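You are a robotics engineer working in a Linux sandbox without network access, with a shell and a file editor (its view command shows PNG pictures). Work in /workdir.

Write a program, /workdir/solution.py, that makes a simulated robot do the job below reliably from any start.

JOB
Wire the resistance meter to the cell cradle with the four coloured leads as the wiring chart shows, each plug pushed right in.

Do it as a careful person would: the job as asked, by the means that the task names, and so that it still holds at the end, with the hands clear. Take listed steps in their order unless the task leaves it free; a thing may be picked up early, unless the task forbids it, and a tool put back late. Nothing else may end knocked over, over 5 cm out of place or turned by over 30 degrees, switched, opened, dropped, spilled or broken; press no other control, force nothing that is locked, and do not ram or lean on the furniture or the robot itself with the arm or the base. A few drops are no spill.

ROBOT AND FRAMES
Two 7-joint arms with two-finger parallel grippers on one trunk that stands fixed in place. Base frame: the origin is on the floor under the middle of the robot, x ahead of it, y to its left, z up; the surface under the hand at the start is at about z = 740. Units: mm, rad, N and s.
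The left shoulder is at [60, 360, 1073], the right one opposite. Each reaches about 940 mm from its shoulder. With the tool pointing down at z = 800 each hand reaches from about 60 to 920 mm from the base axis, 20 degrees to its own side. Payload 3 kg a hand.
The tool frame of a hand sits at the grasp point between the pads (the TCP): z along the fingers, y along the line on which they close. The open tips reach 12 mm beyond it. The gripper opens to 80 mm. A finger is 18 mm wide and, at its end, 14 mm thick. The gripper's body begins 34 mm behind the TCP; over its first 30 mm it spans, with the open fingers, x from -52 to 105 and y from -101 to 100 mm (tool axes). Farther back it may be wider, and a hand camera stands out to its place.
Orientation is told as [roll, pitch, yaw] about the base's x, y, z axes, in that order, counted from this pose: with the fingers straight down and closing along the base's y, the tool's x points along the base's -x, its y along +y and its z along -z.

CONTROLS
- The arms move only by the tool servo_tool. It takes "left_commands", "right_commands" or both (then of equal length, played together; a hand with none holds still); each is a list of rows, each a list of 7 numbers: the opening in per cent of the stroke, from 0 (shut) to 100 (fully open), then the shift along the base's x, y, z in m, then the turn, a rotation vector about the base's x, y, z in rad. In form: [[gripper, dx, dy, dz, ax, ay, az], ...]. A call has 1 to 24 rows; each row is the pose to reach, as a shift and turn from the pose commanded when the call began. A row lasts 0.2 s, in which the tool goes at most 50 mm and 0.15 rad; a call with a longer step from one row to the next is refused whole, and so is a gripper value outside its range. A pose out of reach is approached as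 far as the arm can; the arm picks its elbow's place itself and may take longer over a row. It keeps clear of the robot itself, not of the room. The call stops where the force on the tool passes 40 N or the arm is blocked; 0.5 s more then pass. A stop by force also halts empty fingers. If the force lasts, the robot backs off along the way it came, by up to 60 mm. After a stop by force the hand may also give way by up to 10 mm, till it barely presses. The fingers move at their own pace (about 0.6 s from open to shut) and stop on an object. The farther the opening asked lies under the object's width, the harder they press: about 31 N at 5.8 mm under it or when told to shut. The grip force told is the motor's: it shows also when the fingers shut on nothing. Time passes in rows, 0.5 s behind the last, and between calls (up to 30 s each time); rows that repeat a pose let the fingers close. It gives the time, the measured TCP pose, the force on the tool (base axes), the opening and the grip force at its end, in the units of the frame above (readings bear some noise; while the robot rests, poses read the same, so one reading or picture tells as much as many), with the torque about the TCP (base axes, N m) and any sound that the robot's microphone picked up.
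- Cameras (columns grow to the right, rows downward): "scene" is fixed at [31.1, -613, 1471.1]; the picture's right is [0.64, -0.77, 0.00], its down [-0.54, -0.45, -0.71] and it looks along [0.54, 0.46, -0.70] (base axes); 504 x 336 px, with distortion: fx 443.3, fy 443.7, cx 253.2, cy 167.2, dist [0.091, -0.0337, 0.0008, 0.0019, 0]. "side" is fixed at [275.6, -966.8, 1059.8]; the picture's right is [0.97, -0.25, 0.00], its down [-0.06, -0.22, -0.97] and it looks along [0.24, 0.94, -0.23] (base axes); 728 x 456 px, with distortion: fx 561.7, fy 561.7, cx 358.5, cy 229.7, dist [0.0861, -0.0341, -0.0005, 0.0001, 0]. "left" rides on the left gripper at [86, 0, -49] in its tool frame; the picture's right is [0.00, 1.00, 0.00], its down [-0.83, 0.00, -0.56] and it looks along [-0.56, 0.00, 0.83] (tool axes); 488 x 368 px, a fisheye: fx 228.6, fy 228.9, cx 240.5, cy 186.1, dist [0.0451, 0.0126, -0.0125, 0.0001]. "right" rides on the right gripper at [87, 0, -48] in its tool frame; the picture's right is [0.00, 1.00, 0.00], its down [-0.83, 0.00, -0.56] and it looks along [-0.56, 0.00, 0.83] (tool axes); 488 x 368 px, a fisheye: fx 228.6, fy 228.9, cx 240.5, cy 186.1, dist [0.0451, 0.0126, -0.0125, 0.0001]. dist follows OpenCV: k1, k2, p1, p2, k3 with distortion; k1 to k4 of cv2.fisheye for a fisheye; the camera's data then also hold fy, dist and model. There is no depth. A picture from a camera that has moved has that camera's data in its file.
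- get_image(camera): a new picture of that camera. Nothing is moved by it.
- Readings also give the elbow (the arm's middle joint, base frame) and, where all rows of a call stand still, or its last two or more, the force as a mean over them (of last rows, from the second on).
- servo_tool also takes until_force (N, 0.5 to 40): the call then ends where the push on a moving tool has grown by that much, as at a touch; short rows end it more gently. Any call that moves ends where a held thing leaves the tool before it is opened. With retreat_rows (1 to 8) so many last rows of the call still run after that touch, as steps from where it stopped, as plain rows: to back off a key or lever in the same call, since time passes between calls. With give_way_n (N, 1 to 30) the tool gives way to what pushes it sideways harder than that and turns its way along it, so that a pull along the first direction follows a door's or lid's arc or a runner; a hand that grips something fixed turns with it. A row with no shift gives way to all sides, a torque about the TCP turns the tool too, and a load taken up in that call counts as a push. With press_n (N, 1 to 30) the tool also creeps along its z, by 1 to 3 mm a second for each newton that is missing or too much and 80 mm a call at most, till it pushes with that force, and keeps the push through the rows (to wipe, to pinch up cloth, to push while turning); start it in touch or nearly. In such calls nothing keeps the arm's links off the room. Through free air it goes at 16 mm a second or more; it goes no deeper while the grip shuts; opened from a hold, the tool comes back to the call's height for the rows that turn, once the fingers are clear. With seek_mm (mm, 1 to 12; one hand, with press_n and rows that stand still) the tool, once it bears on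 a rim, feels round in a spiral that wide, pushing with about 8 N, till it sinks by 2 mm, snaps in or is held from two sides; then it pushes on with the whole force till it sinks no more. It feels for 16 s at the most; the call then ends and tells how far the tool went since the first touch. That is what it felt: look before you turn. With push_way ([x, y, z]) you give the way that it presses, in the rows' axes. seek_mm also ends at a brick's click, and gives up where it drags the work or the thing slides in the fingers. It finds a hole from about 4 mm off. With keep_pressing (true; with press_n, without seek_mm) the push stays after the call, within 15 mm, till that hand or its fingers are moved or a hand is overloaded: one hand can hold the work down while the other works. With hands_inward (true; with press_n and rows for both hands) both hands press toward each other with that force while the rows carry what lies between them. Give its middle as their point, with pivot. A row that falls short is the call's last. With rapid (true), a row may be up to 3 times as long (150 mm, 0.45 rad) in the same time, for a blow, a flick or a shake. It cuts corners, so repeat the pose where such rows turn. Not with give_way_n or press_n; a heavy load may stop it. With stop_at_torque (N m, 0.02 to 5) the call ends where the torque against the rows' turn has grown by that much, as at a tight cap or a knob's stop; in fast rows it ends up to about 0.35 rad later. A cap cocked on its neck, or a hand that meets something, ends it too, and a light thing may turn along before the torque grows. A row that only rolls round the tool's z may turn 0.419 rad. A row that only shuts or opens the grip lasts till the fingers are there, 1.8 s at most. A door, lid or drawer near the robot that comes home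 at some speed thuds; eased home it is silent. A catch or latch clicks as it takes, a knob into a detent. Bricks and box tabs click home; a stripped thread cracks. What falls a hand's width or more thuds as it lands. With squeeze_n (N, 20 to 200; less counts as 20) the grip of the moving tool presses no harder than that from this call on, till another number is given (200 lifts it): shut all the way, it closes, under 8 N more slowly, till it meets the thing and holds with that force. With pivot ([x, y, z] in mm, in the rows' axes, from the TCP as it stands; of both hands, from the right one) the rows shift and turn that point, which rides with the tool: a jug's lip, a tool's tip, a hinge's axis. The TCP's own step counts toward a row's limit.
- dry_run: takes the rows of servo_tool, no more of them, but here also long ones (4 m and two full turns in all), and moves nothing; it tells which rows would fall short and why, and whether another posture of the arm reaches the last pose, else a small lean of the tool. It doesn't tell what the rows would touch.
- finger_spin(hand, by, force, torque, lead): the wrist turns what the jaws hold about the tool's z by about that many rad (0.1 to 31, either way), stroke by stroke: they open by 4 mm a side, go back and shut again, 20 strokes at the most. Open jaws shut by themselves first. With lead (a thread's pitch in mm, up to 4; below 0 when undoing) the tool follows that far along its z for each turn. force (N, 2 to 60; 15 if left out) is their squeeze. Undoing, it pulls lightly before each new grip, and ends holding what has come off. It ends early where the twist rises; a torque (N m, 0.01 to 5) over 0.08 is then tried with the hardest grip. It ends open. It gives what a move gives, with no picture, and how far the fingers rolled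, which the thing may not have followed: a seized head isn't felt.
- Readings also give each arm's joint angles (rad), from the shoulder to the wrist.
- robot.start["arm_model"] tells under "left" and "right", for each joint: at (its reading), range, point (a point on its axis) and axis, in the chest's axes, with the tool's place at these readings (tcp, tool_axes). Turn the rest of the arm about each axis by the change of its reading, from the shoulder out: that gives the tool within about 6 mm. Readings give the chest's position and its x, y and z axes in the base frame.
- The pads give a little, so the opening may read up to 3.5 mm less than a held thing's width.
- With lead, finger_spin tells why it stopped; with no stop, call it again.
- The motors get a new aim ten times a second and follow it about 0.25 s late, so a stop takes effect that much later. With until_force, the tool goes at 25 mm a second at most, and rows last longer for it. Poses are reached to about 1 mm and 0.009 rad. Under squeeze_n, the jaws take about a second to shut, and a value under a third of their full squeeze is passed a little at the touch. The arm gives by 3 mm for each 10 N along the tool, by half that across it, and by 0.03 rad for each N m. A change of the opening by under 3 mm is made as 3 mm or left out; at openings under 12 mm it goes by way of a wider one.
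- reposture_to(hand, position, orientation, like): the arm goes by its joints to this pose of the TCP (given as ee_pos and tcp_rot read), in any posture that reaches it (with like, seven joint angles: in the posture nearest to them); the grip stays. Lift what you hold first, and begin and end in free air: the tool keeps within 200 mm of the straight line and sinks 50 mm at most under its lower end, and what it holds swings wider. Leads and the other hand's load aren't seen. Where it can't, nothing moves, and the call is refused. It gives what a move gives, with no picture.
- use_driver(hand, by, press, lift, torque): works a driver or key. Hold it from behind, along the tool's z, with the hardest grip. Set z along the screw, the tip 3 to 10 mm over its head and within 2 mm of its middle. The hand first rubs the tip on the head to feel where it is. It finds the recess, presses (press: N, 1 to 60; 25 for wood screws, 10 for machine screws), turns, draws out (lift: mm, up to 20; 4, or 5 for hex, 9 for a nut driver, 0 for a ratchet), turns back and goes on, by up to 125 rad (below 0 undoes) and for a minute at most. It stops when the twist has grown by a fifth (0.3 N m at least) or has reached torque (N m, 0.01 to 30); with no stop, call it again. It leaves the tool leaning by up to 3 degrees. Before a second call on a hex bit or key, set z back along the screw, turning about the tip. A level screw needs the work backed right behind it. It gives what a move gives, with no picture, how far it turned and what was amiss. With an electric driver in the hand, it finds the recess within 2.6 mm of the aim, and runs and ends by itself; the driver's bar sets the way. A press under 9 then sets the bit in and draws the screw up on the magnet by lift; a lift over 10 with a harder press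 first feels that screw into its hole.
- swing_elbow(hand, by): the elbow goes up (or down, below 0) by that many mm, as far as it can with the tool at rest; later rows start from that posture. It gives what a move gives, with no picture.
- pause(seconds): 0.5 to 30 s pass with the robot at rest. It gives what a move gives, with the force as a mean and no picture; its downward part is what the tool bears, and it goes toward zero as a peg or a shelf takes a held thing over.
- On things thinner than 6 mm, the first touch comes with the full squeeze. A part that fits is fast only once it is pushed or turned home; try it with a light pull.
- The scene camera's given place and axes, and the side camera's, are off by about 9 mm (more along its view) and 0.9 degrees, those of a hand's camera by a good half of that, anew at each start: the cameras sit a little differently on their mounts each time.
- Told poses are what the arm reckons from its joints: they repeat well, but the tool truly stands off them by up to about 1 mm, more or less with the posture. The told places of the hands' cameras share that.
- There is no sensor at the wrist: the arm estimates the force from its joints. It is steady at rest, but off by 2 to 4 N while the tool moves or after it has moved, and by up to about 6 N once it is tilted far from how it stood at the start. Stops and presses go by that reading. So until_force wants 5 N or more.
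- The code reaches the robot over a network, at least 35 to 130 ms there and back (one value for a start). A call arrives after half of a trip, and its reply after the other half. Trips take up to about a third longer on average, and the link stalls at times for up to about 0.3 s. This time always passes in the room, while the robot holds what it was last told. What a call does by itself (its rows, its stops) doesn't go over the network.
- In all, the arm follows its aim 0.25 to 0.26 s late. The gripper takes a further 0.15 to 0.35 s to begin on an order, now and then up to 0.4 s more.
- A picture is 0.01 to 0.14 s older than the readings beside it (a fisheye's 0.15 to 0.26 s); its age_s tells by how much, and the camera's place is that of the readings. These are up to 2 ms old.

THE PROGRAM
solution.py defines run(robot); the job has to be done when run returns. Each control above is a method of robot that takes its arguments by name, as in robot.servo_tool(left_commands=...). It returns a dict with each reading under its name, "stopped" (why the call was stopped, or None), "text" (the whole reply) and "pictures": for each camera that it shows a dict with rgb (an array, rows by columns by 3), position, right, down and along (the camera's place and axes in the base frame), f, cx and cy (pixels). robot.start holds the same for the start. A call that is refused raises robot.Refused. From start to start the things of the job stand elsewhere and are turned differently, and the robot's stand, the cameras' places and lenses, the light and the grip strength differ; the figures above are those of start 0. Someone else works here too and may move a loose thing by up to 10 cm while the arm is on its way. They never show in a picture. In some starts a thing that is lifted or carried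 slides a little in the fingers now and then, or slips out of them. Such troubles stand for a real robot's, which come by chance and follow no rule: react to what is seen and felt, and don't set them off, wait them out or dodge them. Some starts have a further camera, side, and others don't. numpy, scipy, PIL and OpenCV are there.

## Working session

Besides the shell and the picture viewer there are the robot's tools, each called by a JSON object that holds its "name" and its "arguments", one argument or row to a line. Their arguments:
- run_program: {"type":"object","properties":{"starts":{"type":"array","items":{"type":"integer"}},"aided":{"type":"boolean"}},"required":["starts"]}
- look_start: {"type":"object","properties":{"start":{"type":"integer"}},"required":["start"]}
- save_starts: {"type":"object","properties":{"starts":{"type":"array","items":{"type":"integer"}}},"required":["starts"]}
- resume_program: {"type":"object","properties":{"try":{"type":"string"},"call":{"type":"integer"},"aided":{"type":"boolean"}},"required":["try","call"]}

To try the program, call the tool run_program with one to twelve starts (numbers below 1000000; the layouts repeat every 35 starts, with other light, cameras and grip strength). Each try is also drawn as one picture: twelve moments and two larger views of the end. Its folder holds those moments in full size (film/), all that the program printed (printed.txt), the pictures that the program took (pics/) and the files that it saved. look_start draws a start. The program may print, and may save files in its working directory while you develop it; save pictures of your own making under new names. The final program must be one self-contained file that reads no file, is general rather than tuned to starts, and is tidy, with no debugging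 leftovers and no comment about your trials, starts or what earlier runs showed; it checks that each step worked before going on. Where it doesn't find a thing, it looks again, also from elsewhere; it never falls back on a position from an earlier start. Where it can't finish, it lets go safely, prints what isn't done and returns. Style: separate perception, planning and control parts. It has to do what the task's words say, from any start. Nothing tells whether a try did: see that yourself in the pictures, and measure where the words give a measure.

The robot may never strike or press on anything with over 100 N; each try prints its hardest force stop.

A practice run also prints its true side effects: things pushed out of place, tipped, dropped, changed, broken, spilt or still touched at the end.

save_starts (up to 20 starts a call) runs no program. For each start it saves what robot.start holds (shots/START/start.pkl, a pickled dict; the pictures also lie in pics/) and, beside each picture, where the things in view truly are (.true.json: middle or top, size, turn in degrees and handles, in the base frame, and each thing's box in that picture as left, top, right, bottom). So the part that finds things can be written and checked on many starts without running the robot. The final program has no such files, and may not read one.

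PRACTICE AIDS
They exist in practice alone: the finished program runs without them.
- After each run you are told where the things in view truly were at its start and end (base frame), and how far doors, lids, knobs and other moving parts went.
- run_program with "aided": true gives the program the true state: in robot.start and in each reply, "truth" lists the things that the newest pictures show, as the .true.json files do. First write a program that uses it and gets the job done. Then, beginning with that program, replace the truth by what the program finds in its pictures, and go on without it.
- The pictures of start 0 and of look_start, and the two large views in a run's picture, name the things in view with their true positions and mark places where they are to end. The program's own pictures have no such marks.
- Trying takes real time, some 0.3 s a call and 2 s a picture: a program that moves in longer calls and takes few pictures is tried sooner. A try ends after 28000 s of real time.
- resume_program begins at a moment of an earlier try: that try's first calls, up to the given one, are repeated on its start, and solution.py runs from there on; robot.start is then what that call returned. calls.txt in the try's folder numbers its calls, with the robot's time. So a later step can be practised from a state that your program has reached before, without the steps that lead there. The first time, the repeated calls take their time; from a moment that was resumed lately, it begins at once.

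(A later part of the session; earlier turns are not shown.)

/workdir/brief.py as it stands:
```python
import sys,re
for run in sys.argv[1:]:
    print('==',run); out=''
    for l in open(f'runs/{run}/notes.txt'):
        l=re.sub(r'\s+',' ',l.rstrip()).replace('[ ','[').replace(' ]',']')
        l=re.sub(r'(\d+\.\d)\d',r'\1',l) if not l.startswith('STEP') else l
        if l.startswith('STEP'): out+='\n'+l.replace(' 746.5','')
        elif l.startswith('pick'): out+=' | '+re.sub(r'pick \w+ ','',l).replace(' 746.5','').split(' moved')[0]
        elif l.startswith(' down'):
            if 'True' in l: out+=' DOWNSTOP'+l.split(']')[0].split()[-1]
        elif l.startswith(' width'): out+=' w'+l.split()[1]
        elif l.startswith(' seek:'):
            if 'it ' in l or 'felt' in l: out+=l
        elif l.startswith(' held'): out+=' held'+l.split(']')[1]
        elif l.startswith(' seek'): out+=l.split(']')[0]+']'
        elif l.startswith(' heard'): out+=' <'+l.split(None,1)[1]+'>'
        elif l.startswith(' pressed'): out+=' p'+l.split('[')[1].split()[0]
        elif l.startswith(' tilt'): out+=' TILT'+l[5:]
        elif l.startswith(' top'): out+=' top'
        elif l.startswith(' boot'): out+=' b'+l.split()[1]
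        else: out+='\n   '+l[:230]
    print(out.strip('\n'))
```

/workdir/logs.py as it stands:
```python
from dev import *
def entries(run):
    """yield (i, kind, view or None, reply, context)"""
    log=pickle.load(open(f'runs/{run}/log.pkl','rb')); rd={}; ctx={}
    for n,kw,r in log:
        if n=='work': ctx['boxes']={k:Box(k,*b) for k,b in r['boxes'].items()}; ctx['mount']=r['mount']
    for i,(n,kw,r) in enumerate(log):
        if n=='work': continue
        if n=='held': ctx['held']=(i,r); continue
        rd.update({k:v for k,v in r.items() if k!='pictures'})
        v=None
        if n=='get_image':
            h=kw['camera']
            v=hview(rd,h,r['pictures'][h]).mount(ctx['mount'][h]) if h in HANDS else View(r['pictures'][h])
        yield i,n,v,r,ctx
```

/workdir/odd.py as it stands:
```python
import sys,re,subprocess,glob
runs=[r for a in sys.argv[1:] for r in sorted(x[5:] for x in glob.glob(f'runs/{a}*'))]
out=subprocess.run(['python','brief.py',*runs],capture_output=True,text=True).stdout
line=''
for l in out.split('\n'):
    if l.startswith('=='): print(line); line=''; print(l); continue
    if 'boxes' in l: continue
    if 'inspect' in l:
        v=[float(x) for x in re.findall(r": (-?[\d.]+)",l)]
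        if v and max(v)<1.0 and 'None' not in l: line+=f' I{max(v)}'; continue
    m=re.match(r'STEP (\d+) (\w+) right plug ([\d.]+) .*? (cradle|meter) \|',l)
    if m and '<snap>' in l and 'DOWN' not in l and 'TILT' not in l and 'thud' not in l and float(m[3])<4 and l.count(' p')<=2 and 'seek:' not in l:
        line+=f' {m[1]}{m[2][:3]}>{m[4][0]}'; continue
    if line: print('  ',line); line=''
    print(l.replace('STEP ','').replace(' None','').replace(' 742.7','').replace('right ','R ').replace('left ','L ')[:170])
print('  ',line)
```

{"name": "run_program", "arguments": {
  "starts": [21,39,50,58,62,69],
  "aided": true
}}

```text
start 21: the program ran to its end; ended at 681 s after 325 calls; force stops 0; side effects: none; picture: runs/018_start21/film.png
truly, at the start (base frame, mm): red lead middle [618.0, -146.0, 744.0]; red plug middle [574.0, 77.0, 746.0], turned -179.0 degrees; red plug middle [644.0, -367.0, 746.0], turned 166.0 degrees; yellow lead middle [454.0, -167.0, 743.0]; yellow plug middle [451.0, 68.0, 746.0], turned -178.0 degrees; yellow plug middle [459.0, -400.0, 746.0], turned -179.0 degrees; blue lead middle [615.0, -145.0, 743.0]; blue plug middle [629.0, 89.0, 746.0], turned 178.0 degrees; blue plug middle [603.0, -377.0, 746.0], turned 178.0 degrees; black lead middle [510.0, -182.0, 743.0]; black plug middle [498.0, 52.0, 746.0], turned 3.0 degrees; black plug middle [526.0, -416.0, 746.0], turned -176.0 degrees
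truly, at the end (base frame, mm): red lead middle [576.0, -115.0, 760.0]; red plug middle [674.0, 35.0, 774.0], turned -89.0 degrees; red plug middle [674.0, -259.0, 774.0], turned -90.0 degrees; yellow lead middle [585.0, -169.0, 768.0]; yellow plug middle [674.0, -2.0, 774.0], turned 95.0 degrees; yellow plug middle [674.0, -335.0, 774.0], turned -5.0 degrees; blue lead middle [569.0, -125.0, 756.0]; blue plug middle [674.0, -41.0, 774.0], turned 90.0 degrees; blue plug middle [674.0, -221.0, 774.0], turned 91.0 degrees; black lead middle [559.0, -188.0, 755.0]; black plug middle [674.0, -79.0, 774.0], turned 95.0 degrees; black plug middle [674.0, -297.0, 774.0], turned -84.0 degrees; scrap tray middle [530.0, -635.0, 755.0], turned -87.0 degrees; brown carton back bottom flap middle [483.0, 495.0, 751.0], turned to 0.0 degrees (shut 90.0, open 0.0); brown carton right bottom flap middle [487.0, 465.0, 744.0], turned to -0.0 degrees (shut 90.0, open 0.0); brown carton right wall middle [570.0, 465.0, 744.0], turned to 2.0 degrees (shut 90.0, open 0.0)
truly, parts that move: brown carton back bottom flap turns from 90 (shut) to 0 (open) degrees: 0 at the start, 0 to 0 on the way, 0 at the end; brown carton right bottom flap turns from 90 (shut) to 0 (open) degrees: -0 at the start, -0 to -0 on the way, -0 at the end; brown carton right wall turns from 90 (shut) to 0 (open) degrees: 2 at the start, 2 to 2 on the way, 2 at the end; brown carton back wall turns from 90 (shut) to 0 (open) degrees: 178 at the start, 178 to 178 on the way, 178 at the end

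start 39: the program ran to its end; ended at 692 s after 322 calls; force stops 0; side effects: none; picture: runs/018_start39/film.png
truly, at the start (base frame, mm): red lead middle [670.0, -208.0, 743.0]; red plug middle [621.0, 18.0, 746.0], turned -170.0 degrees; red plug middle [719.0, -434.0, 746.0], turned -175.0 degrees; yellow lead middle [509.0, -177.0, 743.0]; yellow plug middle [522.0, 57.0, 746.0], turned 178.0 degrees; yellow plug middle [499.0, -410.0, 746.0], turned 177.0 degrees; blue lead middle [665.0, -179.0, 744.0]; blue plug middle [689.0, 54.0, 746.0], turned 178.0 degrees; blue plug middle [663.0, -407.0, 746.0], turned 12.0 degrees; black lead middle [587.0, -182.0, 743.0]; black plug middle [584.0, 52.0, 746.0], turned 1.0 degrees; black plug middle [593.0, -416.0, 746.0], turned -179.0 degrees; red tape gun middle [659.0, 264.0, 769.0], turned 10.0 degrees; shipping label middle [838.0, 435.0, 815.0], turned -90.0 degrees; brown carton right wall middle [620.0, 465.0, 744.0], turned to 2.0 degrees (shut 90.0, open 0.0); brown carton right top flap middle [702.0, 465.0, 744.0], turned to -0.0 degrees (shut 90.0, open 0.0)
truly, at the end (base frame, mm): red lead middle [628.0, -111.0, 757.0]; red plug middle [724.0, 35.0, 774.0], turned 89.0 degrees; red plug middle [724.0, -259.0, 774.0], turned 89.0 degrees; yellow lead middle [636.0, -171.0, 762.0]; yellow plug middle [724.0, -2.0, 774.0], turned 89.0 degrees; yellow plug middle [724.0, -335.0, 774.0], turned 73.0 degrees; blue lead middle [609.0, -129.0, 753.0]; blue plug middle [724.0, -41.0, 774.0], turned -93.0 degrees; blue plug middle [724.0, -221.0, 774.0], turned -88.0 degrees; black lead middle [612.0, -187.0, 754.0]; black plug middle [724.0, -79.0, 774.0], turned 93.0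 degrees; black plug middle [724.0, -297.0, 774.0], turned -75.0 degrees; scrap tray middle [580.0, -635.0, 755.0], turned -87.0 degrees; brown carton back bottom flap middle [533.0, 495.0, 751.0], turned to 0.0 degrees (shut 90.0, open 0.0); brown carton right bottom flap middle [537.0, 465.0, 744.0], turned to -0.0 degrees (shut 90.0, open 0.0); brown carton right wall middle [620.0, 465.0, 744.0], turned to 2.0 degrees (shut 90.0, open 0.0)
truly, parts that move: brown carton right wall turns from 90 (shut) to 0 (open) degrees: 2 at the start, 2 to 2 on the way, 2 at the end; brown carton right top flap turns from 90 (shut) to 0 (open) degrees: -0 at the start, -0 to -0 on the way, -0 at the end; brown carton back bottom flap turns from 90 (shut) to 0 (open) degrees: 0 at the start, 0 to 0 on the way, 0 at the end; brown carton right bottom flap turns from 90 (shut) to 0 (open) degrees: -0 at the start, -0 to -0 on the way, -0 at the end; brown carton back wall turns from 90 (shut) to 0 (open) degrees: 178 at the start, 178 to 178 on the way, 178 at the end

start 50: the program ran to its end; ended at 840 s after 385 calls; force stops 0; side effects: none; picture: runs/018_start50/film.png
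truly, at the start (base frame, mm): red lead middle [645.0, -177.0, 745.0]; red plug middle [691.0, 46.0, 746.0], turned -10.0 degrees; red plug middle [619.0, -406.0, 746.0], turned 174.0 degrees; yellow lead middle [483.0, -117.0, 743.0]; yellow plug middle [489.0, 118.0, 746.0], turned 180.0 degrees; yellow plug middle [479.0, -350.0, 746.0], turned 179.0 degrees; blue lead middle [643.0, -128.0, 743.0]; blue plug middle [621.0, 102.0, 746.0], turned 5.0 degrees; blue plug middle [667.0, -352.0, 746.0], turned -168.0 degrees; black lead middle [538.0, -203.0, 743.0]; black plug middle [545.0, 31.0, 746.0], turned -1.0 degrees; black plug middle [536.0, -436.0, 746.0], turned 179.0 degrees
truly, at the end (base frame, mm): red lead middle [643.0, -130.0, 756.0]; red plug middle [724.0, 35.0, 774.0], turned 90.0 degrees; red plug middle [724.0, -259.0, 774.0], turned 89.0 degrees; yellow lead middle [636.0, -170.0, 763.0]; yellow plug middle [724.0, -3.0, 774.0], turned 89.0 degrees; yellow plug middle [724.0, -335.0, 774.0], turned 86.0 degrees; blue lead middle [627.0, -158.0, 756.0]; blue plug middle [724.0, -41.0, 774.0], turned 90.0 degrees; blue plug middle [724.0, -221.0, 774.0], turned -89.0 degrees; black lead middle [612.0, -189.0, 753.0]; black plug middle [724.0, -79.0, 774.0], turned 92.0 degrees; black plug middle [724.0, -297.0, 774.0], turned -22.0 degrees; scrap tray middle [580.0, -635.0, 755.0], turned -87.0 degrees; brown carton back bottom flap middle [534.0, 495.0, 751.0], turned to 0.0 degrees (shut 90.0, open 0.0); brown carton right bottom flap middle [538.0, 465.0, 744.0], turned to -0.0 degrees (shut 90.0, open 0.0); brown carton right wall middle [620.0, 465.0, 744.0], turned to 2.0 degrees (shut 90.0, open 0.0)
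truly, parts that move: brown carton back bottom flap turns from 90 (shut) to 0 (open) degrees: 0 at the start, 0 to 0 on the way, 0 at the end; brown carton right bottom flap turns from 90 (shut) to 0 (open) degrees: -0 at the start, -0 to -0 on the way, -0 at the end; brown carton right wall turns from 90 (shut) to 0 (open) degrees: 2 at the start, 2 to 2 on the way, 2 at the end; brown carton back wall turns from 90 (shut) to 0 (open) degrees: 178 at the start, 178 to 178 on the way, 178 at the end

start 58: the program ran to its end; ended at 819 s after 383 calls; force stops 0; side effects: none; picture: runs/018_start58/film.png
truly, at the start (base frame, mm): red lead middle [736.0, -251.0, 746.0]; red plug middle [692.0, -25.0, 746.0], turned 20.0 degrees; red plug middle [741.0, -483.0, 746.0], turned 177.0 degrees; yellow lead middle [528.0, -246.0, 743.0]; yellow plug middle [525.0, -11.0, 746.0], turned -178.0 degrees; yellow plug middle [532.0, -479.0, 746.0], turned -179.0 degrees; blue lead middle [739.0, -173.0, 743.0]; blue plug middle [767.0, 59.0, 746.0], turned -6.0 degrees; blue plug middle [714.0, -403.0, 746.0], turned 174.0 degrees; black lead middle [674.0, -200.0, 743.0]; black plug middle [677.0, 34.0, 746.0], turned -1.0 degrees; black plug middle [675.0, -434.0, 746.0], turned 180.0 degrees; red tape gun middle [709.0, 214.0, 769.0], turned 10.0 degrees; shipping label middle [888.0, 385.0, 815.0], turned -90.0 degrees
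truly, at the end (base frame, mm): red lead middle [692.0, -167.0, 773.0]; red plug middle [774.0, -15.0, 774.0], turned 90.0 degrees; red plug middle [774.0, -309.0, 774.0], turned -83.0 degrees; yellow lead middle [684.0, -219.0, 765.0]; yellow plug middle [774.0, -53.0, 774.0], turned 100.0 degrees; yellow plug middle [774.0, -385.0, 774.0], turned 82.0 degrees; blue lead middle [681.0, -176.0, 778.0]; blue plug middle [774.0, -91.0, 774.0], turned 91.0 degrees; blue plug middle [774.0, -271.0, 774.0], turned 87.0 degrees; black lead middle [680.0, -208.0, 754.0]; black plug middle [774.0, -128.0, 774.0], turned 92.0 degrees; black plug middle [774.0, -347.0, 774.0], turned -71.0 degrees; scrap tray middle [630.0, -685.0, 755.0], turned -87.0 degrees; brown carton back bottom flap middle [583.0, 445.0, 751.0], turned to 0.0 degrees (shut 90.0, open 0.0); brown carton right bottom flap middle [587.0, 415.0, 744.0], turned to -0.0 degrees (shut 90.0, open 0.0); burnt anvil middle [685.0, -780.0, 754.0], turned -90.0 degrees
truly, parts that move: brown carton back bottom flap turns from 90 (shut) to 0 (open) degrees: 0 at the start, 0 to 0 on the way, 0 at the end; brown carton right bottom flap turns from 90 (shut) to 0 (open) degrees: -0 at the start, -0 to -0 on the way, -0 at the end; brown carton back wall turns from 90 (shut) to 0 (open) degrees: 178 at the start, 178 to 178 on the way, 178 at the end; brown carton right wall turns from 90 (shut) to 0 (open) degrees: 2 at the start, 2 to 2 on the way, 2 at the end

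start 62: the program ran to its end; ended at 677 s after 298 calls; force stops 0; side effects: none; picture: runs/018_start62/film.png
truly, at the start (base frame, mm): red lead middle [658.0, -202.0, 743.0]; red plug middle [656.0, 32.0, 746.0], turned -179.0 degrees; red plug middle [660.0, -436.0, 746.0], turned -179.0 degrees; yellow lead middle [591.0, -121.0, 743.0]; yellow plug middle [661.0, 105.0, 746.0], turned -15.0 degrees; yellow plug middle [528.0, -346.0, 746.0], turned -13.0 degrees; blue lead middle [735.0, -121.0, 743.0]; blue plug middle [745.0, 114.0, 746.0], turned -3.0 degrees; blue plug middle [729.0, -354.0, 746.0], turned 178.0 degrees; black lead middle [594.0, -172.0, 744.0]; black plug middle [600.0, 60.0, 746.0], turned -2.0 degrees; black plug middle [593.0, -405.0, 746.0], turned 179.0 degrees; red tape gun middle [709.0, 264.0, 769.0], turned 10.0 degrees
truly, at the end (base frame, mm): red lead middle [678.0, -116.0, 758.0]; red plug middle [774.0, 35.0, 774.0], turned 90.0 degrees; red plug middle [774.0, -259.0, 774.0], turned 69.0 degrees; yellow lead middle [685.0, -171.0, 762.0]; yellow plug middle [774.0, -3.0, 774.0], turned 96.0 degrees; yellow plug middle [774.0, -335.0, 774.0], turned -7.0 degrees; blue lead middle [659.0, -133.0, 753.0]; blue plug middle [774.0, -41.0, 774.0], turned 92.0 degrees; blue plug middle [774.0, -221.0, 774.0], turned -71.0 degrees; black lead middle [661.0, -188.0, 754.0]; black plug middle [774.0, -79.0, 774.0], turned 92.0 degrees; black plug middle [772.0, -297.0, 774.0], turned -85.0 degrees; scrap tray middle [630.0, -635.0, 755.0], turned -87.0 degrees; brown carton back bottom flap middle [584.0, 495.0, 751.0], turned to 0.0 degrees (shut 90.0, open 0.0); brown carton right bottom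 flap middle [588.0, 465.0, 744.0], turned to -0.0 degrees (shut 90.0, open 0.0); burnt anvil middle [685.0, -730.0, 754.0], turned -90.0 degrees
truly, parts that move: brown carton back bottom flap turns from 90 (shut) to 0 (open) degrees: 0 at the start, 0 to 0 on the way, 0 at the end; brown carton right bottom flap turns from 90 (shut) to 0 (open) degrees: -0 at the start, -0 to -0 on the way, -0 at the end; brown carton right wall turns from 90 (shut) to 0 (open) degrees: 2 at the start, 2 to 2 on the way, 2 at the end; brown carton back wall turns from 90 (shut) to 0 (open) degrees: 178 at the start, 178 to 178 on the way, 178 at the end; brown carton right top flap turns from 90 (shut) to 0 (open) degrees: -0 at the start, -0 to -0 on the way, -0 at the end

start 69: the program ran to its end; ended at 572 s after 270 calls; force stops 0; side effects: none; picture: runs/018_start69/film.png
truly, at the start (base frame, mm): red lead middle [655.0, -234.0, 743.0]; red plug middle [693.0, -3.0, 746.0], turned 171.0 degrees; red plug middle [616.0, -465.0, 746.0], turned 171.0 degrees; yellow lead middle [475.0, -131.0, 743.0]; yellow plug middle [472.0, 104.0, 746.0], turned -178.0 degrees; yellow plug middle [478.0, -364.0, 746.0], turned -179.0 degrees; blue lead middle [656.0, -216.0, 744.0]; blue plug middle [649.0, 10.0, 746.0], turned 168.0 degrees; blue plug middle [672.0, -444.0, 746.0], turned 180.0 degrees; black lead middle [540.0, -179.0, 743.0]; black plug middle [536.0, 55.0, 746.0], turned 1.0 degrees; black plug middle [547.0, -413.0, 746.0], turned -179.0 degrees; red tape gun middle [659.0, 214.0, 769.0], turned 10.0 degrees
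truly, at the end (base frame, mm): red lead middle [624.0, -163.0, 756.0]; red plug middle [724.0, -15.0, 774.0], turned 91.0 degrees; red plug middle [724.0, -309.0, 774.0], turned -67.0 degrees; yellow lead middle [635.0, -221.0, 763.0]; yellow plug middle [724.0, -53.0, 774.0], turned 94.0 degrees; yellow plug middle [724.0, -385.0, 774.0], turned 43.0 degrees; blue lead middle [657.0, -227.0, 755.0]; blue plug middle [724.0, -91.0, 774.0], turned -91.0 degrees; blue plug middle [724.0, -271.0, 774.0], turned 88.0 degrees; black lead middle [612.0, -237.0, 754.0]; black plug middle [724.0, -129.0, 774.0], turned 93.0 degrees; black plug middle [724.0, -347.0, 774.0], turned 80.0 degrees; scrap tray middle [580.0, -685.0, 755.0], turned -87.0 degrees; brown carton back bottom flap middle [533.0, 445.0, 751.0], turned to 0.0 degrees (shut 90.0, open 0.0); brown carton right bottom flap middle [537.0, 415.0, 744.0], turned to -0.0 degrees (shut 90.0, open 0.0); brown carton back wall middle [620.0, 445.0, 751.0], turned to 178.0 degrees (shut 90.0, open 0.0)
truly, parts that move: brown carton back bottom flap turns from 90 (shut) to 0 (open) degrees: 0 at the start, 0 to 0 on the way, 0 at the end; brown carton right bottom flap turns from 90 (shut) to 0 (open) degrees: -0 at the start, -0 to -0 on the way, -0 at the end; brown carton back wall turns from 90 (shut) to 0 (open) degrees: 178 at the start, 178 to 178 on the way, 178 at the end; brown carton right wall turns from 90 (shut) to 0 (open) degrees: 2 at the start, 2 to 2 on the way, 2 at the end
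```

```bash
cd /workdir && python odd.py 018; echo; tail -32 runs/018_start62/notes.txt
```

```text
== 018_start21
21 blue R plug 6.4 [0.45 -1.57] run 5 [560. -349.] -1.02 | [602.3 -371.6] -1.6 c 6.3 -1.6 w11.7
38 blue R plug 6.6 [0.45 1.77] run 5 [545. -5.] 1.77 | [628.7 69.6] 1.5 c 6.6 1.7 w11.9
56 blue R cord 7.9 [-0.25 1.2] run 37 [521. -54.] 1.20 | [535.9 -5.3] 0.8 c 6.0 0.8 DOWNSTOP2.7 w0.0
   Setback: the blue lead wasn't caught
71 blue R cord 8.7 [-0.25 0.99] run 60 [502. -78.] 0.99 | [523.0 -20.4] 1.0 c 7.1 1.0 w2.6
88 blue R plug 1.7 [-0.2 0.08] meter | [519.4 -29.7] 0.5 c 1.6 0.1 w12.1 seek [5.6 0.4 3.1] TILT 0.3 1.7 TILT 0.4 7.7 b5.7 <snap> p5.6
114 blue R cord 7.9 [-0.25 -1.75] run 34 [539. -312.] -1.14 | [540.0 -328.6] 4.4 c 7.2 -1.8 w4.6
    134blu>c 160red>m
183 red R cord 10.5 [-0.25 -0.97] run 96 [490. -223.] -0.79 | [588.3 -254.4] 5.1 c 6.6 -0.9 w2.9
 200red>c 226bla>c 249bla>m 275yel>c 303yel>m I-0.9 I0.3
== 018_start39
21 blue R plug 8.2 [0.45 2.02] run 5 [599. 103.] 2.02 | [689.4 48.2] 1.5 c 8.3 2.0 w11.8
41 blue R cord 9.8 [-0.25 -0.67] run 58 [586. -314.] -0.44 | [650.3 -282.0] 5.1 c 7.2 -0.7 w2.9
58 blue R plug 10.5 [-0.25 0.98] run 5 [641. 86.] 0.29 | [629.4 50.6] 1.7 c 10.5 0.9 w11.8
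    77blu>m 100blu>c
124 red R plug 6.0 [0.45 -1.36] run 5 [635. -329.] -0.41 | [718.1 -423.5] -1.4 c 6.0 -1.4 w11.5
    143red>c
168 red R cord 11.7 [-0.25 1.11] run 142 [479. -143.] 0.96 | [653.3 -104.2] 1.1 c 6.1 1.1 w2.2
185 red R cord 9.2 [-0.25 0.08] run 69 [586. 9.] 0.08 | [533.9 -88.3] 0.2 c 7.2 -0.2 w2.2
 202red>m 225bla>c 254bla>m 279yel>c 302yel>m I-1.0 I-1.3
== 018_start50
21 red R plug 11.0 [0.45 2.16] run 5 [585. -35.] 1.46 | [689.8 41.9] 1.3 c 10.9 2.1 w12.0
    41red>c
64 red R cord 8.9 [0.45 2.97] run 37 [572. -75.] 1.57 | [601.3 -57.0] 2.8 c 6.4 2.8 w4.2
82 red R cord 7.9 [-0.25 2.73] run 39 [560. -90.] 1.33 | [583.5 -74.2] 2.7 c 6.0 2.7 w2.7
102 red R cord 7.7 [-0.25 1.96] run 33 [554. -78.] 1.27 | [558.7 -62.6] 1.9 c 6.0 1.9 w4.6
119 red R cord 7.9 [-0.25 1.9] run 39 [547. -84.] 1.24 | [559.1 -55.3] 1.8 c 6.0 1.8 w2.3
136 red R cord 8.0 [-0.25 1.73] run 40 [573. -78.] 1.73 | [548.3 -61.3] 1.7 c 6.0 1.7 w2.7
154 red R cord 7.9 [-0.25 2.31] run 38 [567. -78.] 1.61 | [578.9 -45.8] 2.2 c 6.0 2.2 w2.9
171 red R cord 8.1 [-0.25 2.15] run 44 [554. -90.] 1.45 | [570.6 -59.9] 2.1 c 6.0 2.1 w2.3
188 red R cord 7.7 [-0.25 1.88] run 33 [579. -72.] 1.88 | [544.2 -63.3] 1.8 c 6.0 1.8 w5.0
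    205red>m
229 blue R plug 9.5 [-0.3 1.23] run 5 [602. -360.] 1.23 | [665.9 -351.8] -1.4 c 9.6 1.1 w12.0
 246blu>c 270blu>m 295bla>c 318bla>m 341yel>c 364yel>m I-0.6 I-0.3
== 018_start58
21 blue R plug 7.2 [0.45 -1.88] run 5 [627. -376.] -1.88 | [714.4 -398.0] -1.6 c 7.6 -1.8 w11.5
38 blue L plug 8.5 [0.45 1.47] run 5 [618. -20.] 0.95 | [764.1 40.1] 1.4 c
   Setback: there is no room for the hand at the blue lead
48 blue R cord 13.6 [0.45 3.58] run 118 [508. -92.] 3.63 | [734.9 -74.7] 1.0 c 9.0 3.6 w2.2
    67blu>c
90 blue R plug 0.0 [-0.2 0.1] meter | [629.2 -51.4] 0.1 c 12.0 0.1
   Setback: there is no room for the hand at the blue lead
98 blue R cord 7.7 [-0.25 0.24] run 34 [571. -48.] 0.24 | [600.0 -56.8] 0.2 c 6.0 0.2 w2.5
    116blu>m 139red>c
164 red R cord 10.6 [-0.25 1.14] run 87 [554. -85.] 0.74 | [646.6 -137.6] 1.1 c 7.1 1.1 w2.5
181 red R cord 9.2 [-0.25 0.4] run 73 [547. -55.] 0.40
   Setback: the red lead isn't where it was seen
189 red R cord 10.9 [-0.25 -0.26] run 56 [565. -17.] -0.08 | [593.2 -82.1] 0.5 c 24.0 0.5
   Setback: there is no room for the hand at the red lead
197 red R cord 11.6 [0.45 0.38] run 70 [562. -45.] 0.38 | [570.8 -76.8] 0.6 c 6.0 0.6 w0.0
   Setback: the red lead wasn't caught
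212 red R cord 11.6 [-0.25 2.19] run 112 [550. -356.] 1.49 | [563.6 -109.3] 2.2 c 6.0 2.2 w0.0
   Setback: the red lead wasn't caught
228 red R cord 13.7 [-0.25 2.81] run 134 [545. -374.] 2.11 | [573.4 -126.5] 2.5 c 6.0 2.5 w2.5
246 red R cord 8.6 [-0.25 1.22] run 55 [555. -266.] 1.22 | [506. -313.8] 1.4 c 6.8 1.4 w2.8
 263red>m 286bla>c 309bla>m 336yel>c 361yel>m I-0.3 I0.4
== 018_start62
21 blue R plug 9.0 [-0.3 1.02] run 5 [616. -317.] 1.72 | [728.9 -347.8] -1.6 c 9.0 0.9 w11.9
39 blue L plug 9.1 [0.45 1.48] run 5 [546. 1.] 0.96 | [744.7 85.3] 1.6 c 9.3 1.4 w11.7
    58blu>m
83 blue R plug 7.9 [-0. 1.26] run 5 [622. -309.] 1.26 | [614.9 -340.1] -1.8 c 7.5 1.2 w12.0
    100blu>c 125red>c
150 red R cord 10.6 [-0.25 1.48] run 112 [554. -107.] 0.94 | [669.2 -87.0] 1.5 c 6.0 1.5 w2.9
167 red R cord 9.8 [-0.25 2.14] run 88 [532. -78.] 1.44 | [654.3 -1.1] 2.0 c 7.6 2.2 w2.9
    184red>m
207 black R plug 0.0 [-0.2 -1.57] cradle | [591.1 -399.6] -1.5 c 0.0 -1.5 w11.7 seek [13.9 0.5 0.8]
   Setback: the R arm fell short
    229bla>m 252yel>c 277yel>m
   inspect cradle {'red': -0.6, 'yellow': -0.8, 'blue': -0.8, 'black': 1.1}
 I-0.8
== 018_start69
21 blue R plug 6.0 [0.45 -1.57] run 5 [590. -350.] -1.57 | [671.5 -438.4] -1.5 c 6.0 -1.5 w11.5
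41 blue R plug 6.0 [0.45 1.99] run 5 [600. 18.] 1.99 | [649.0 13.4] 1.9 c 6.0 1.9 w11.8
    58blu>m 81blu>c 106red>c
131 red R plug 8.4 [0.45 2.23] run 5 [593. -13.] 2.23 | [685.5 -18.8] 1.6 c 10.6 2.4 w11.8
    151red>m 178bla>c 201bla>m 226yel>c 249yel>m I-0.7 I-0.7

   

STEP 207 black right plug 0.0 [-0.2  -1.57] cradle 
pick black [ 591.18 -399.63  746.5 ] -1.52 c 0.0 -1.52 moved
 width 11.7
   seek: ['st touch: [4.6, 0.5, 0.9]'] 
 seek [13.92  0.54  0.84]
Setback: the right arm fell short
STEP 229 black right plug 0.0 [-0.2   1.57] meter 
pick black [599.97  42.7  746.5 ] 1.58 c 0.0 1.58 moved
 width 11.9
   seek: ['st touch: [6.2, 0.0, 0.3]'] 
 seek [12.38  0.29 -0.01]
 boot 5.1
 heard snap
 pressed [ 4.8   0.71 -1.8 ]
STEP 252 yellow right plug 0.0 [-0.2  -1.78] cradle 
pick yellow [ 529.15 -339.6   746.5 ] -1.8 c 0.0 -1.8 moved
 width 11.7
   seek: ['st touch: [6.0, 0.0, 0.2]'] 
 seek [11.02 -0.06  0.14]
 boot 5.3
 heard snap
 pressed [ 4.48  0.19 -1.05]
STEP 277 yellow right plug 0.0 [-0.2   1.36] meter 
pick yellow [645.38  45.85 746.5 ] 1.41 c 0.0 1.41 moved
 width 11.9
   seek: ['t touch: [5.9, -0.1, 0.2]'] 
 seek [12.47 -0.21 -0.01]
 boot 5.1
 heard snap
 pressed [ 4.8   0.71 -1.4 ]
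inspect cradle {'red': -0.6, 'yellow': -0.8, 'blue': -0.8, 'black': 1.1}
inspect meter {'red': -1.5, 'yellow': -0.8, 'blue': -1.4, 'black': -1.5}
```

```bash
cd /workdir && cat showlog.py; python showlog.py 018_start62 219 228
```

```text
import pickle,sys,numpy as np
np.set_printoptions(precision=1,suppress=True,linewidth=200)
log=pickle.load(open(f'runs/{sys.argv[1]}/log.pkl','rb'))
a,b=int(sys.argv[2]),int(sys.argv[3]); h=sys.argv[4] if len(sys.argv)>4 else 'right'
for i in range(a,min(b,len(log))):
    n,kw,r=log[i]
    if n!='servo_tool': print(i,n,kw); continue
    rows=kw.get(h+'_commands',[[0]*7])
    extra=[l for l in r['text'].split('\n') if not l.startswith(('left','right_','chest','clock','right joints'))]
    print(i,f"t{r['clock']:.1f}",len(rows),f'g{rows[-1][0]:.0f}',np.array(rows[-1][1:4])*1000,{k:v for k,v in kw.items() if 'commands' not in k and k!='push_way'},'->',np.array(r[h+'_ee_pos']),np.array(r[h+'_ft_force']),r[h+'_grip_width'],extra)
219 t508.1 4 g25 [-27.8  -0.6  -4.7] {} -> [ 739.5 -296.   785.4] [0.  0.6 0.4] 19.7 []
220 t509.1 2 g25 [0. 0. 0.] {} -> [ 739.5 -296.1  785.4] [0.  0.5 0.4] 19.7 []
221 t510.3 3 g25 [ 0.  0. 28.] {} -> [ 739.4 -295.8  813.4] [-0.5  2.3  1.4] 19.7 []
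222 t511.3 2 g25 [ 0.   0.  38.6] {} -> [ 740.1 -296.5  853.2] [-0.4  2.  -0.7] 19.7 []
223 t513.1 6 g100 [-81.1 -61.1 108.8] {} -> [ 658.1 -356.9  961. ] [-0.4  1.  -1.4] 79.6 []
224 get_image {'camera': 'right'}
225 t515.6 8 g100 [  0.9 204.3   1. ] {} -> [ 659.2 -152.7  962.1] [ 0.   1.5 -2.4] 79.6 []
226 get_image {'camera': 'right'}
227 t518.1 8 g100 [ -0.2 205.1  -0.1] {} -> [658.9  51.9 961.8] [ 0.4  2.6 -0.1] 79.6 []
```

```bash
cd /workdir && cat replan.py; cat src/c_things.py
```

```text
"""replan.py run:call ... -> plan from the last survey before the call"""
from logs import *
import sys,time
W={'red':{'meter':0,'cradle':1},'yellow':{'meter':1,'cradle':3},'blue':{'meter':2,'cradle':0},'black':{'meter':3,'cradle':2}}
def state(run,c):
    V=[(i,v,r,ctx) for i,n,v,r,ctx in entries(run) if v is not None and v.tool is not None]
    S=[(v,r) for i,v,r,_ in V if i<c and abs(v.tool.p[2]-962)<3][-3:]
    w=Work(V[0][3]['boxes'],W)
    for col in COLOURS:
        for n in w.boxes:
            p=w.seated_plug(col,n)
            if any(t['name']==col+' plug' and np.linalg.norm(t['centre']-p.middle)<8 for v,r in S for t in r.get('truth',[])): w.filled.add((col,n))
    w.bench=map_bench([BenchView(v,w.boxes) for v,_ in S],w.seated_plugs())
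    return w,[v for v,_ in S]
def draw(w,S,step):
    P=w.bench.plane
    best=np.argmin([np.where(v.shows(P),np.linalg.norm(P-v.p,axis=-1),1e9) for v in S],0)
    im=np.choose(best[...,None],[v.look_up(P) for v in S]).astype(np.uint8).copy()
    px=lambda p:tuple(int(a) for a in (p[:2]-P[0,0,:2])[::-1])
    if step:
        g=step.grasp
        for h in w.bench.cord_holds(g.hold.colour): cv2.circle(im,px(h.point),1,(255,255,255),-1)
        for sg in (-1,1):
            q=[g.hold.point+a*level(g.pose.rpy[2])+sg*b*level(g.pose.rpy[2]+np.pi/2) for a,b in ((-9,g.opening/2),(9,g.opening/2),(9,g.opening/2+14),(-9,g.opening/2+14))]
            cv2.polylines(im,[np.array([px(p) for p in q])],True,(0,255,0),1)
        if step.laying is not None:
            L=step.laying; cv2.line(im,px(g.hold.point),px(L.p),(255,0,255),1)
            ax=level(L.rpy[2]-g.style.turn)
            cv2.arrowedLine(im,px(L.p),px(L.p+(g.run+27)*ax),(0,255,255),2)
    return im[::-1,::-1]
def say(step):
    if not step: return None
    g=step.grasp; return f"{g.hold.colour} {g.style.hand} {'plug' if g.hold.plug else 'cord'} c{g.cost:.1f} {g.pose.rpy[1:].round(2)} {step.box} {step.laying and (round(g.run),step.laying.p[:2].round(),round(step.laying.rpy[2],2))}{' HAMPERED' if g.hampered else ''}"
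if __name__=='__main__':
    ims=[]
    for arg in sys.argv[1:]:
        run,c,*h=arg.split(':'); w,S=state(run,int(c)); w.handled.update(h); t=time.time(); step=plan_step(w)
        print(arg,len(w.filled),say(step),f'{time.time()-t:.1f}s'); ims.append(draw(w,S,step))
    save('v/a.png',mont(ims,3 if len(ims)>6 else 2,0.6 if len(ims)>6 else 0.85))

# ----------------------------------------------------------------------- colours

def tints(view, backdrop, width):
    """For each lead colour and for brass, a picture of how much each pixel has it, from 0 to 1.

    backdrop holds points of a colourless surface; things up to `width` pixels wide can be black.
    """
    white = np.median(view.look_up(backdrop[view.shows(backdrop)]), 0) + 1.0
    rgb = cv2.GaussianBlur(view.rgb, (0, 0), 0.6) / white.astype(np.float32)
    r, g, b = np.moveaxis(rgb, -1, 0)
    value = rgb.max(-1)
    scale = 0.5 * value + 0.25
    around = cv2.medianBlur(np.clip(value * 128, 0, 255).astype(np.uint8), int(1.5 * width) * 2 + 1) / 128.0
    around = np.clip(around, 0.55, 1.25)
    colourless = np.clip(2.0 - 5.0 * (value - rgb.min(-1)) / scale, 0, 1)
    maps = {"red": (r - g - 0.4 * np.abs(g - b)) / scale / 0.8,
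            "yellow": (g - b - 0.3 * np.abs(r - g)) / scale / 0.65,
            "blue": (b - g - 0.7 * np.maximum(g - r, 0)) / scale / 0.42,
            "black": (0.92 - value / around) / 0.42 * colourless,
            "brass": (0.5 * (r + g) - b - 0.5 * np.abs(r - g)) / scale / 0.35}
    maps = {name: np.clip(image, 0, None).astype(np.float32) for name, image in maps.items()}
    size = int(0.3 * width) * 2 + 1
    disc = cv2.getStructuringElement(cv2.MORPH_ELLIPSE, (size, size))
    coloured = np.maximum(np.maximum(maps["red"], maps["yellow"]), maps["blue"])
    maps["black"] = cv2.morphologyEx(maps["black"], cv2.MORPH_CLOSE, disc) * np.clip(1.3 - 2 * coloured, 0, 1)
    return {name: image / np.maximum(cv2.dilate(image, disc), 1.0) for name, image in maps.items()}


def disc_mean(image, radius):
    steps = np.arange(-int(radius), int(radius) + 1)
    disc = (np.hypot(steps[:, None], steps) <= radius).astype(np.float32)
    return cv2.filter2D(image.astype(np.float32), -1, disc / disc.sum(), borderType=cv2.BORDER_CONSTANT)


def peaks(image, apart, floor):
    """Indices of the local maxima over a floor, the highest first."""
    image, found = image.copy(), []
    while image.max() > floor and len(found) < 24:
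        at = np.unravel_index(image.argmax(), image.shape)
        found.append(at)
        image[tuple(slice(max(i - apart, 0), i + apart + 1) for i in at)] = floor
    return found


# ----------------------------------------------------------------------- the chart

def read_chart(view, boxes):
    """{colour: {box name: socket index}} from the chart's two rows of coloured dots, or None."""
    cradle = boxes["cradle"]
    foot = (cradle.middle + boxes["meter"].middle) / 2 + cradle.inward * CHART_BEHIND_FACE
    foot[2] = BENCH_Z
    rising = UP * np.cos(CHART_TILT) + cradle.inward * np.sin(CHART_TILT)
    plane = (foot + np.arange(90.0, 360.0)[:, None, None] * rising
             + np.arange(230.0, -230.0, -1)[None, :, None] * cradle.left)
    maps, shown = tints(view, plane[40:-60:4, 120:-120:4], 40), view.shows(plane)
    dots = {}
    for colour in COLOURS:
        flat = view.look_up(plane, maps[colour]) * shown
        dots[colour] = disc_mean(flat, 6.5) - 0.7 * disc_mean(flat, 16.0)
    ends = {colour: sorted(peaks(dots[colour], 60, 0.4)[:2]) for colour in COLOURS if colour != "black"}
    if any(len(pair) < 2 for pair in ends.values()):
        return None
    wiring = {colour: {} for colour in COLOURS}
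    for end, name in enumerate(("cradle", "meter")):
        row = {colour: pair[end] for colour, pair in ends.items()}
        heights, places = np.array(list(row.values())).T
        line = np.polyval(np.polyfit(places, heights, 1), np.arange(plane.shape[1]))
        on_line = np.abs(np.arange(plane.shape[0])[:, None] - line) < 5
        black = peaks(dots["black"] * on_line, 30, 0.35)
        if not black or np.abs(line[places] - heights).max() > 6:
            return None
        row["black"] = black[0]
        order = sorted(row, key=lambda colour: row[colour][1])
        gaps = np.diff([row[colour][1] for colour in order])
        if gaps.min() < 0.8 * gaps.max():
            return None
        for index, colour in enumerate(order):
            wiring[colour][name] = index
    return wiring


# ----------------------------------------------------------------------- plugs and cords

class BenchView:
    """A picture of the bench, flattened at the plugs' height, with its tints."""

    def __init__(self, view, boxes):
        self.view = view
        x, y = np.round(boxes["cradle"].middle[:2])
        self.plane = grid(x + np.array(BENCH_SPAN_X), y + np.array(BENCH_SPAN_Y), PLUG_Z, 1.0)
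        height = view.p[2] - PLUG_Z
        self.slant = np.linalg.norm(self.plane[..., :2] - view.p[:2], axis=-1) / height
        self.shown = view.shows(self.plane) & (self.slant < 1.25)
        for box in boxes.values():
            for lift in (0.0, 0.5, 1.0):
                share = lift * (BOX_HEIGHT[box.name] - 6.0) / height
                self.shown &= box.distance(self.plane + (view.p - self.plane) * share) > 0.5
        backdrop = self.plane[::6, ::6][self.shown[::6, ::6]]
        self.tints = tints(view, backdrop, 2 * BODY_RADIUS * view.focal[0] / height)
        self.flat = {name: view.look_up(self.plane, image) * self.shown for name, image in self.tints.items()}

    def at(self, image, points):
        return sample(image, (points[..., :2] - self.plane[0, 0, :2])[..., ::-1])

    def find_plugs(self, colour):
        thick = disc_mean(self.flat[colour], 5.5)
        found = [self.match_plug(colour, self.plane[at]) for at in peaks(thick, 12, 0.6)]
        return distinct([plug for plug in found if plug.score > 0.4])

    def match_plug(self, colour, near):
        """The best fit of a plug's outline close to a place."""
        headings = np.arange(-np.pi, np.pi, np.pi / 30)
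        axes = np.stack([np.stack([level(h), level(h + np.pi / 2)]) for h in headings])
        shifts = np.array(list(itertools.product(np.arange(-7.0, 16, 2), (-3.0, -1.5, 0.0, 1.5, 3.0))))

        def read(name, along, across):
            spots = shifts[:, None] + np.array(list(itertools.product(along, across)), float)
            return self.at(self.flat[name], near + np.einsum("spi,hij->hspj", spots, axes))

        slices = [read(colour, np.linspace(-16.5, 8.5, 8), (across,)) for across in (-4.4, 0, 4.4)]
        body = np.sort(np.min(slices, 0), -1)[..., 1:].mean(-1)
        flanks = read(colour, np.linspace(-16, 8, 5), (-9.5, 9.5)).mean(-1)
        shoulders = read(colour, (-25, 14.5), (-6, 6)).mean(-1)
        boot = read(colour, (-22, -26, -30, -34), (0,)).mean(-1)
        ahead = read(colour, (31, 35) if colour == "yellow" else (16, 21, 26, 31), (0,)).mean(-1)
        pin = read("brass", (15, 19, 23), (0,)).mean(-1)
        score = 1.2 * body - 0.4 - 0.6 * flanks - 0.4 * shoulders + 0.25 * (boot - ahead) + 0.25 * pin
        h, s = np.unravel_index(score.argmax(), score.shape)
        return Plug(colour, near + shifts[s] @ axes[h], headings[h], score=float(score[h, s]))


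def distinct(plugs):
    """The sightings without their weaker doubles, the surest first."""
    kept = []
    for plug in sorted(plugs, key=lambda plug: -plug.score):
        apart = [np.linalg.norm(plug.along(np.array([-14.0, -4, 6]))[:, None] - other.along(np.array([-14.0, -4, 6])),
                                axis=-1).min() for other in kept]
        if min(apart, default=np.inf) > 10.0:
            kept.append(plug)
    return kept


@dataclass
class Bench:
    """What lies on the bench: the loose plugs, and maps of the leads and of bulky things."""
    plane: np.ndarray
    plugs: dict
    leads: dict
    bulky: np.ndarray

    def cells(self, points):
        index = np.round(np.asarray(points)[..., :2] - self.plane[0, 0, :2]).astype(int)
        return tuple(np.clip(index[..., i], 0, self.plane.shape[i] - 1) for i in (0, 1))

    def points(self, colour):
        return self.plane[self.leads[colour]]

    def runs_from(self, colour, start, offset=0.0):
        """A function that tells how far from `start` a point of a cord lies, counted along the cord."""
        points = self.plane[::3, ::3][self.leads[colour][::3, ::3]]
        for plug in self.plugs[colour]:
            points = points[plug.distance(points, BODY_REAR + 6.0, PIN_TIP) > BODY_RADIUS + 4.0]
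        points = np.vstack([start, points])
        gaps = cdist(points, points)
        runs = dijkstra(gaps * np.clip(gaps / 8.0, 1.0, 3.0), indices=0) + offset
        return lambda point: runs[apart(points, point).argmin()]

    def runs_from_plug(self, plug):
        return self.runs_from(plug.colour, plug.along(BOOT_END), -BOOT_END)

    def room(self, colours):
        """For each place, how far it is from the nearest of these leads."""
        return distance_to(np.any([np.zeros(self.bulky.shape), *(self.leads[colour] for colour in colours)], 0))

    def cord_holds(self, colour):
        """Holds along a lead's cord, wherever it shows as a thin, straight stretch."""
        points, holds = self.points(colour), []
        for seed in points[::7]:
            stretch = points[np.linalg.norm(points - seed, axis=1) < 13.0]
            middle = stretch.mean(0) - (BODY_RADIUS - CORD_RADIUS) * UP
            if len(stretch) < 30 or any(np.linalg.norm(hold.point - middle) < 10.0 for hold in holds):
                continue
            spreads, axes = np.linalg.eigh(np.cov(stretch[:, :2].T))
            if spreads[0] < 5.0 and spreads[1] > 35.0:
                holds.append(Hold(colour, middle, heading_of(axes[:, 1])))
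        return holds


def distance_to(mask):
    return ndimage.distance_transform_edt(~mask) if mask.any() else np.full(mask.shape, 999.0)


def map_bench(bench_views, seated):
    """Merge pictures of the bench; seated holds the plugs that sit in sockets.

    Each place is taken from the steepest view, but a finished lead hangs in the air and is taken from its neighbour too.
    """
    plane, plugs, merged = bench_views[0].plane, {}, {}
    slants = np.array([np.where(seen.shown, seen.slant, 9.0) for seen in bench_views])
    for name in COLOURS + ("brass",):
        overlap = 0.25 if sum(plug.colour == name for plug in seated) == 2 else 0.0
        merged[name] = ([seen.flat[name] for seen in bench_views] * (slants <= slants.min(0) + overlap)).max(0)
    for colour in COLOURS:
        sitting = [plug for plug in seated if plug.colour == colour]
        sightings = [plug for seen in bench_views for plug in seen.find_plugs(colour)
                     if not any(hides(other, plug, seen.view) for other in sitting)]
        plugs[colour] = distinct(sightings)[:2 - len(sitting)]
    off_pins = np.ones(plane.shape[:2], bool)
    for plug in itertools.chain(*plugs.values()):
        off_pins &= plug.distance(plane, BODY_FRONT + 2.0, PIN_TIP) > 5.0
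    leads = {}
    for colour in COLOURS:
        lead = (merged[colour] > 0.55) & off_pins
        if colour == "black":
            beside_others = distance_to(np.any(list(leads.values()), 0)) < 2.9
            lead = ndimage.binary_opening(lead & ~beside_others, np.ones((3, 3)))
        pieces, count = ndimage.label(lead, np.ones((3, 3)))
        sure = ndimage.sum(merged[colour] > 0.85, pieces, np.arange(count + 1))
        leads[colour] = (sure > 50)[pieces] & lead
    bulky = disc_mean(np.maximum(merged["red"], merged["brass"]) > 0.5, 11.0) > 0.95
    return Bench(plane, plugs, leads, distance_to(bulky) - 11.0)


def hides(plug, other, view):
    """Whether two plugs lie in the same line of sight."""
    sights = unit(np.array([plug.middle, other.middle]) - view.p)
    return np.linalg.norm(sights[0] - sights[1]) * np.linalg.norm(other.middle - view.p) < 18.0


class Outline:
    """Rates poses of a plug by how its silhouette fits a picture."""
    ZOOM = 4

    def __init__(self, view, maps, plug, margin=8.0):
        self.view = view
        near = view.project(plug.rims(BOOT_END - margin, PIN_TIP + margin, BODY_RADIUS + margin))
        self.low = np.floor(near.min(0))
        size = np.clip(np.ceil(near.max(0)) - self.low, 4, 260).astype(int) * self.ZOOM
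        uv = self.low + np.stack(np.meshgrid(np.arange(size[0]), np.arange(size[1])), -1) / self.ZOOM
        rays = view.rays(uv[::self.ZOOM, ::self.ZOOM])
        depth = np.clip((plug.middle[2] - view.p[2]) / np.minimum(rays[..., 2], -0.05), 20.0, 400.0)
        shown = np.kron(view.shows(view.p + rays * depth[..., None]), np.ones((self.ZOOM, self.ZOOM), np.float32))
        self.coat, self.pin = ((2 * sample(maps[name], uv) - 1) * shown for name in (plug.colour, "brass"))
        self.per_mm2 = (self.ZOOM * view.focal[0] / np.linalg.norm(plug.middle - view.p)) ** 2

    def draw(self, plug):
        """A picture of the plug: 1 where its pin shows and 2 where its coat does."""
        labels = np.zeros(self.coat.shape, np.uint8)
        for label, part in ((1, (BODY_FRONT, PIN_TIP - 0.5, PIN_RADIUS)), (2, (BOOT_END, BODY_REAR, BOOT_RADIUS)),
                            (2, (BODY_REAR, BODY_FRONT, BODY_RADIUS))):
            corners = np.round((self.view.project(plug.rims(*part)) - self.low) * self.ZOOM * 16).astype(np.int32)
            cv2.fillConvexPoly(labels, cv2.convexHull(corners), label, shift=4)
        return labels

    def fit(self, plug):
        """The area, in square mm, that speaks for the pose less that which speaks against it."""
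        labels = self.draw(plug)
        return float(self.coat[labels == 2].sum() + self.pin[labels == 1].sum()) / self.per_mm2


def refine_plug(outline, plug):
    """Fit the place and the heading of a lying plug to its silhouette."""
    def moved(x):
        middle = plug.middle + x[0] * plug.axis + x[1] * level(plug.heading + np.pi / 2)
        return Plug(plug.colour, middle, plug.heading + 0.05 * x[2])

    def cost(x):
        return np.sum((x / [4.0, 3.0, 4.0]) ** 2) - outline.fit(moved(x))

    x = np.zeros(3)
    for size in (3.0, 1.2):
        options = {"initial_simplex": np.vstack([x, x + size * np.eye(3)]), "xatol": 0.1, "fatol": 0.2, "maxfev": 250}
        x = minimize(cost, x, method="Nelder-Mead", options=options).x
    return moved(x)


def find_again(seen, bench, hold):
    """A hold as a close picture and the map made from it show it, or None if it isn't there."""
    holds = [Hold.on(plug) for plug in seen.find_plugs(hold.colour)] if hold.plug else bench.cord_holds(hold.colour)
    found = min(holds, key=lambda other: np.linalg.norm(other.point - hold.point), default=None)
    if found is None or np.linalg.norm(found.point - hold.point) > 20.0:
        return None
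    turn = wrap(found.heading - hold.heading) if hold.plug else wrap(2 * (found.heading - hold.heading)) / 2
    if abs(turn) > 0.5:
        return None
    if hold.plug:
        return Hold.on(refine_plug(Outline(seen.view, seen.tints, found.plug), found.plug))
    axis = level(found.heading)
    return Hold(hold.colour, found.point + np.clip((hold.point - found.point) @ axis, -6, 6) * axis, hold.heading + turn)


def standing_out(view, maps, plug):
    """How far a plug stands out from its place at home in a socket, by its rear edge; None if it isn't there."""
    side, step = level(plug.heading + np.pi / 2), 0.5
    along = np.arange(BODY_REAR + 5.0, BODY_REAR - 22.0, -step)
    plane = plug.along(along)[:, None] + np.arange(-9.0, 9.1, step)[:, None] * side
    widths = view.look_up(plane, maps[plug.colour]).sum(1) * step
    body = np.median(widths[:8])
    if body < 1.3 * BODY_RADIUS:
        return None
    length = np.minimum.accumulate(np.clip((widths / body - 0.6) / 0.35, 0, 1)).sum() * step
    sight = plug.along(BODY_REAR) - view.p
    return float(length - 5.0 - 0.6 * BODY_RADIUS * abs(sight @ plug.axis / sight[2]))
```

```bash
cd /workdir && python showlog.py 018_start62 213 220; grep -h inspect runs/01[3-8]_*/notes.txt | sed 's/inspect //' | awk '{print}' | tr -d "{}'," | awk '{printf "%s %s %s %s %s; ", substr($1,1,1), $3,$5,$7,$9} END{print ""}'
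```

```text
213 t479.8 13 g0 [109.4 101.7   0.6] {'until_force': 12.0} -> [ 700.4 -296.3  852.4] [-1.   1.4 -1.6] 11.7 []
214 t483.9 4 g0 [ 44.1  -0.5 -70.5] {'until_force': 12.0} -> [ 744.3 -297.1  782.2] [-1.6  0.3 -0.6] 11.7 []
215 t484.9 2 g0 [ 2.2  0.3 -0.3] {} -> [ 747.  -296.4  780.8] [-2.4  0.2  0.3] 11.7 []
216 t485.9 2 g0 [-0.5 -0.4  1.1] {} -> [ 746.1 -296.8  782.2] [-2.5  0.1 -1.1] 11.7 []
217 t504.9 3 g0 [0. 0. 0.] {'press_n': 13.0, 'seek_mm': 7.0} -> [ 764.4 -296.2  782.7] [ -5.6  -1.4 -10.6] 11.7 ['the right tool went since the first touch: [4.6, 0.5, 0.9]']
218 t506.7 2 g25 [0. 0. 0.] {} -> [ 764.4 -296.2  782.7] [-2.  -1.2  0.3] 19.7 []
219 t508.1 4 g25 [-27.8  -0.6  -4.7] {} -> [ 739.5 -296.   785.4] [0.  0.6 0.4] 19.7 []
c -0.7 -0.4 -0.7 -0.5; m -0.7 -0.8 -0.5 -0.3; c 0.4 -0.2 0.4 -0.5; m -1.3 -1.0 -1.1 -0.5; c -0.8 -0.3 -0.9 -0.8; m -1.0 -1.3 -1.2 -1.8; c -0.3 -0.7 -0.6 0.1; m 0.1 0.1 0.3 0.0; c -0.5 -0.5 -0.3 -0.7; m 0.0 0.2 -0.2 0.4; c -0.8 -0.6 -0.9 -1.3; m -0.7 -0.6 -0.9 -0.5; c -1.0 -0.8 -0.9 -1.8; m -1.3 -0.7 -1.1 -0.9; c -0.9 -0.7 -0.9 -1.1; m -0.8 -0.8 -1.2 -1.3; c -0.5 -0.6 -0.7 -1.0; m -0.5 -0.6 -0.8 -1.1; c -0.5 -0.6 -1.0 -1.1; m -0.5 -0.5 -1.0 -1.0; c -0.7 -0.6 -0.6 -0.8; m -0.9 -0.7 -0.6 -0.5; c -1.1 -0.8 -1.2 -1.6; m -0.5 -0.3 -0.5 -1.0; c -1.0 -0.9 -0.6 -1.2; m -1.3 -1.1 -0.8 -1.5; c -0.9 -0.8 -0.7 -1.6; m -1.1 -0.9 -0.9 -0.8; c -0.5 -0.6 -1.2 -1.1; m -0.5 -0.6 -0.7 -0.5; c -0.7 -0.6 -1.2 -0.9; m -1.0 -0.8 -1.2 -0.9; c -0.6 -0.5 -1.1 -0.8; m -0.4 -0.2 -0.5 -0.0; c -1.3 -0.9 -1.1 -2.0; m -0.6 -0.4 -0.3 0.3; c -1.1 -1.0 -1.2 -2.6; m -1.5 -1.6 -1.3 -2.3; c -0.6 -0.7 -0.6 -0.8; m -0.7 -0.7 -0.3 -0.4; c -0.7 -0.3 -0.8 -1.1; m 0.1 0.4 0.0 0.3; c -0.6 -0.8 -0.8 1.1; m -1.5 -0.8 -1.4 -1.5; c -0.9 -0.7 -0.7 -1.3; m -0.7 -0.8 -0.7 -1.2; 
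```

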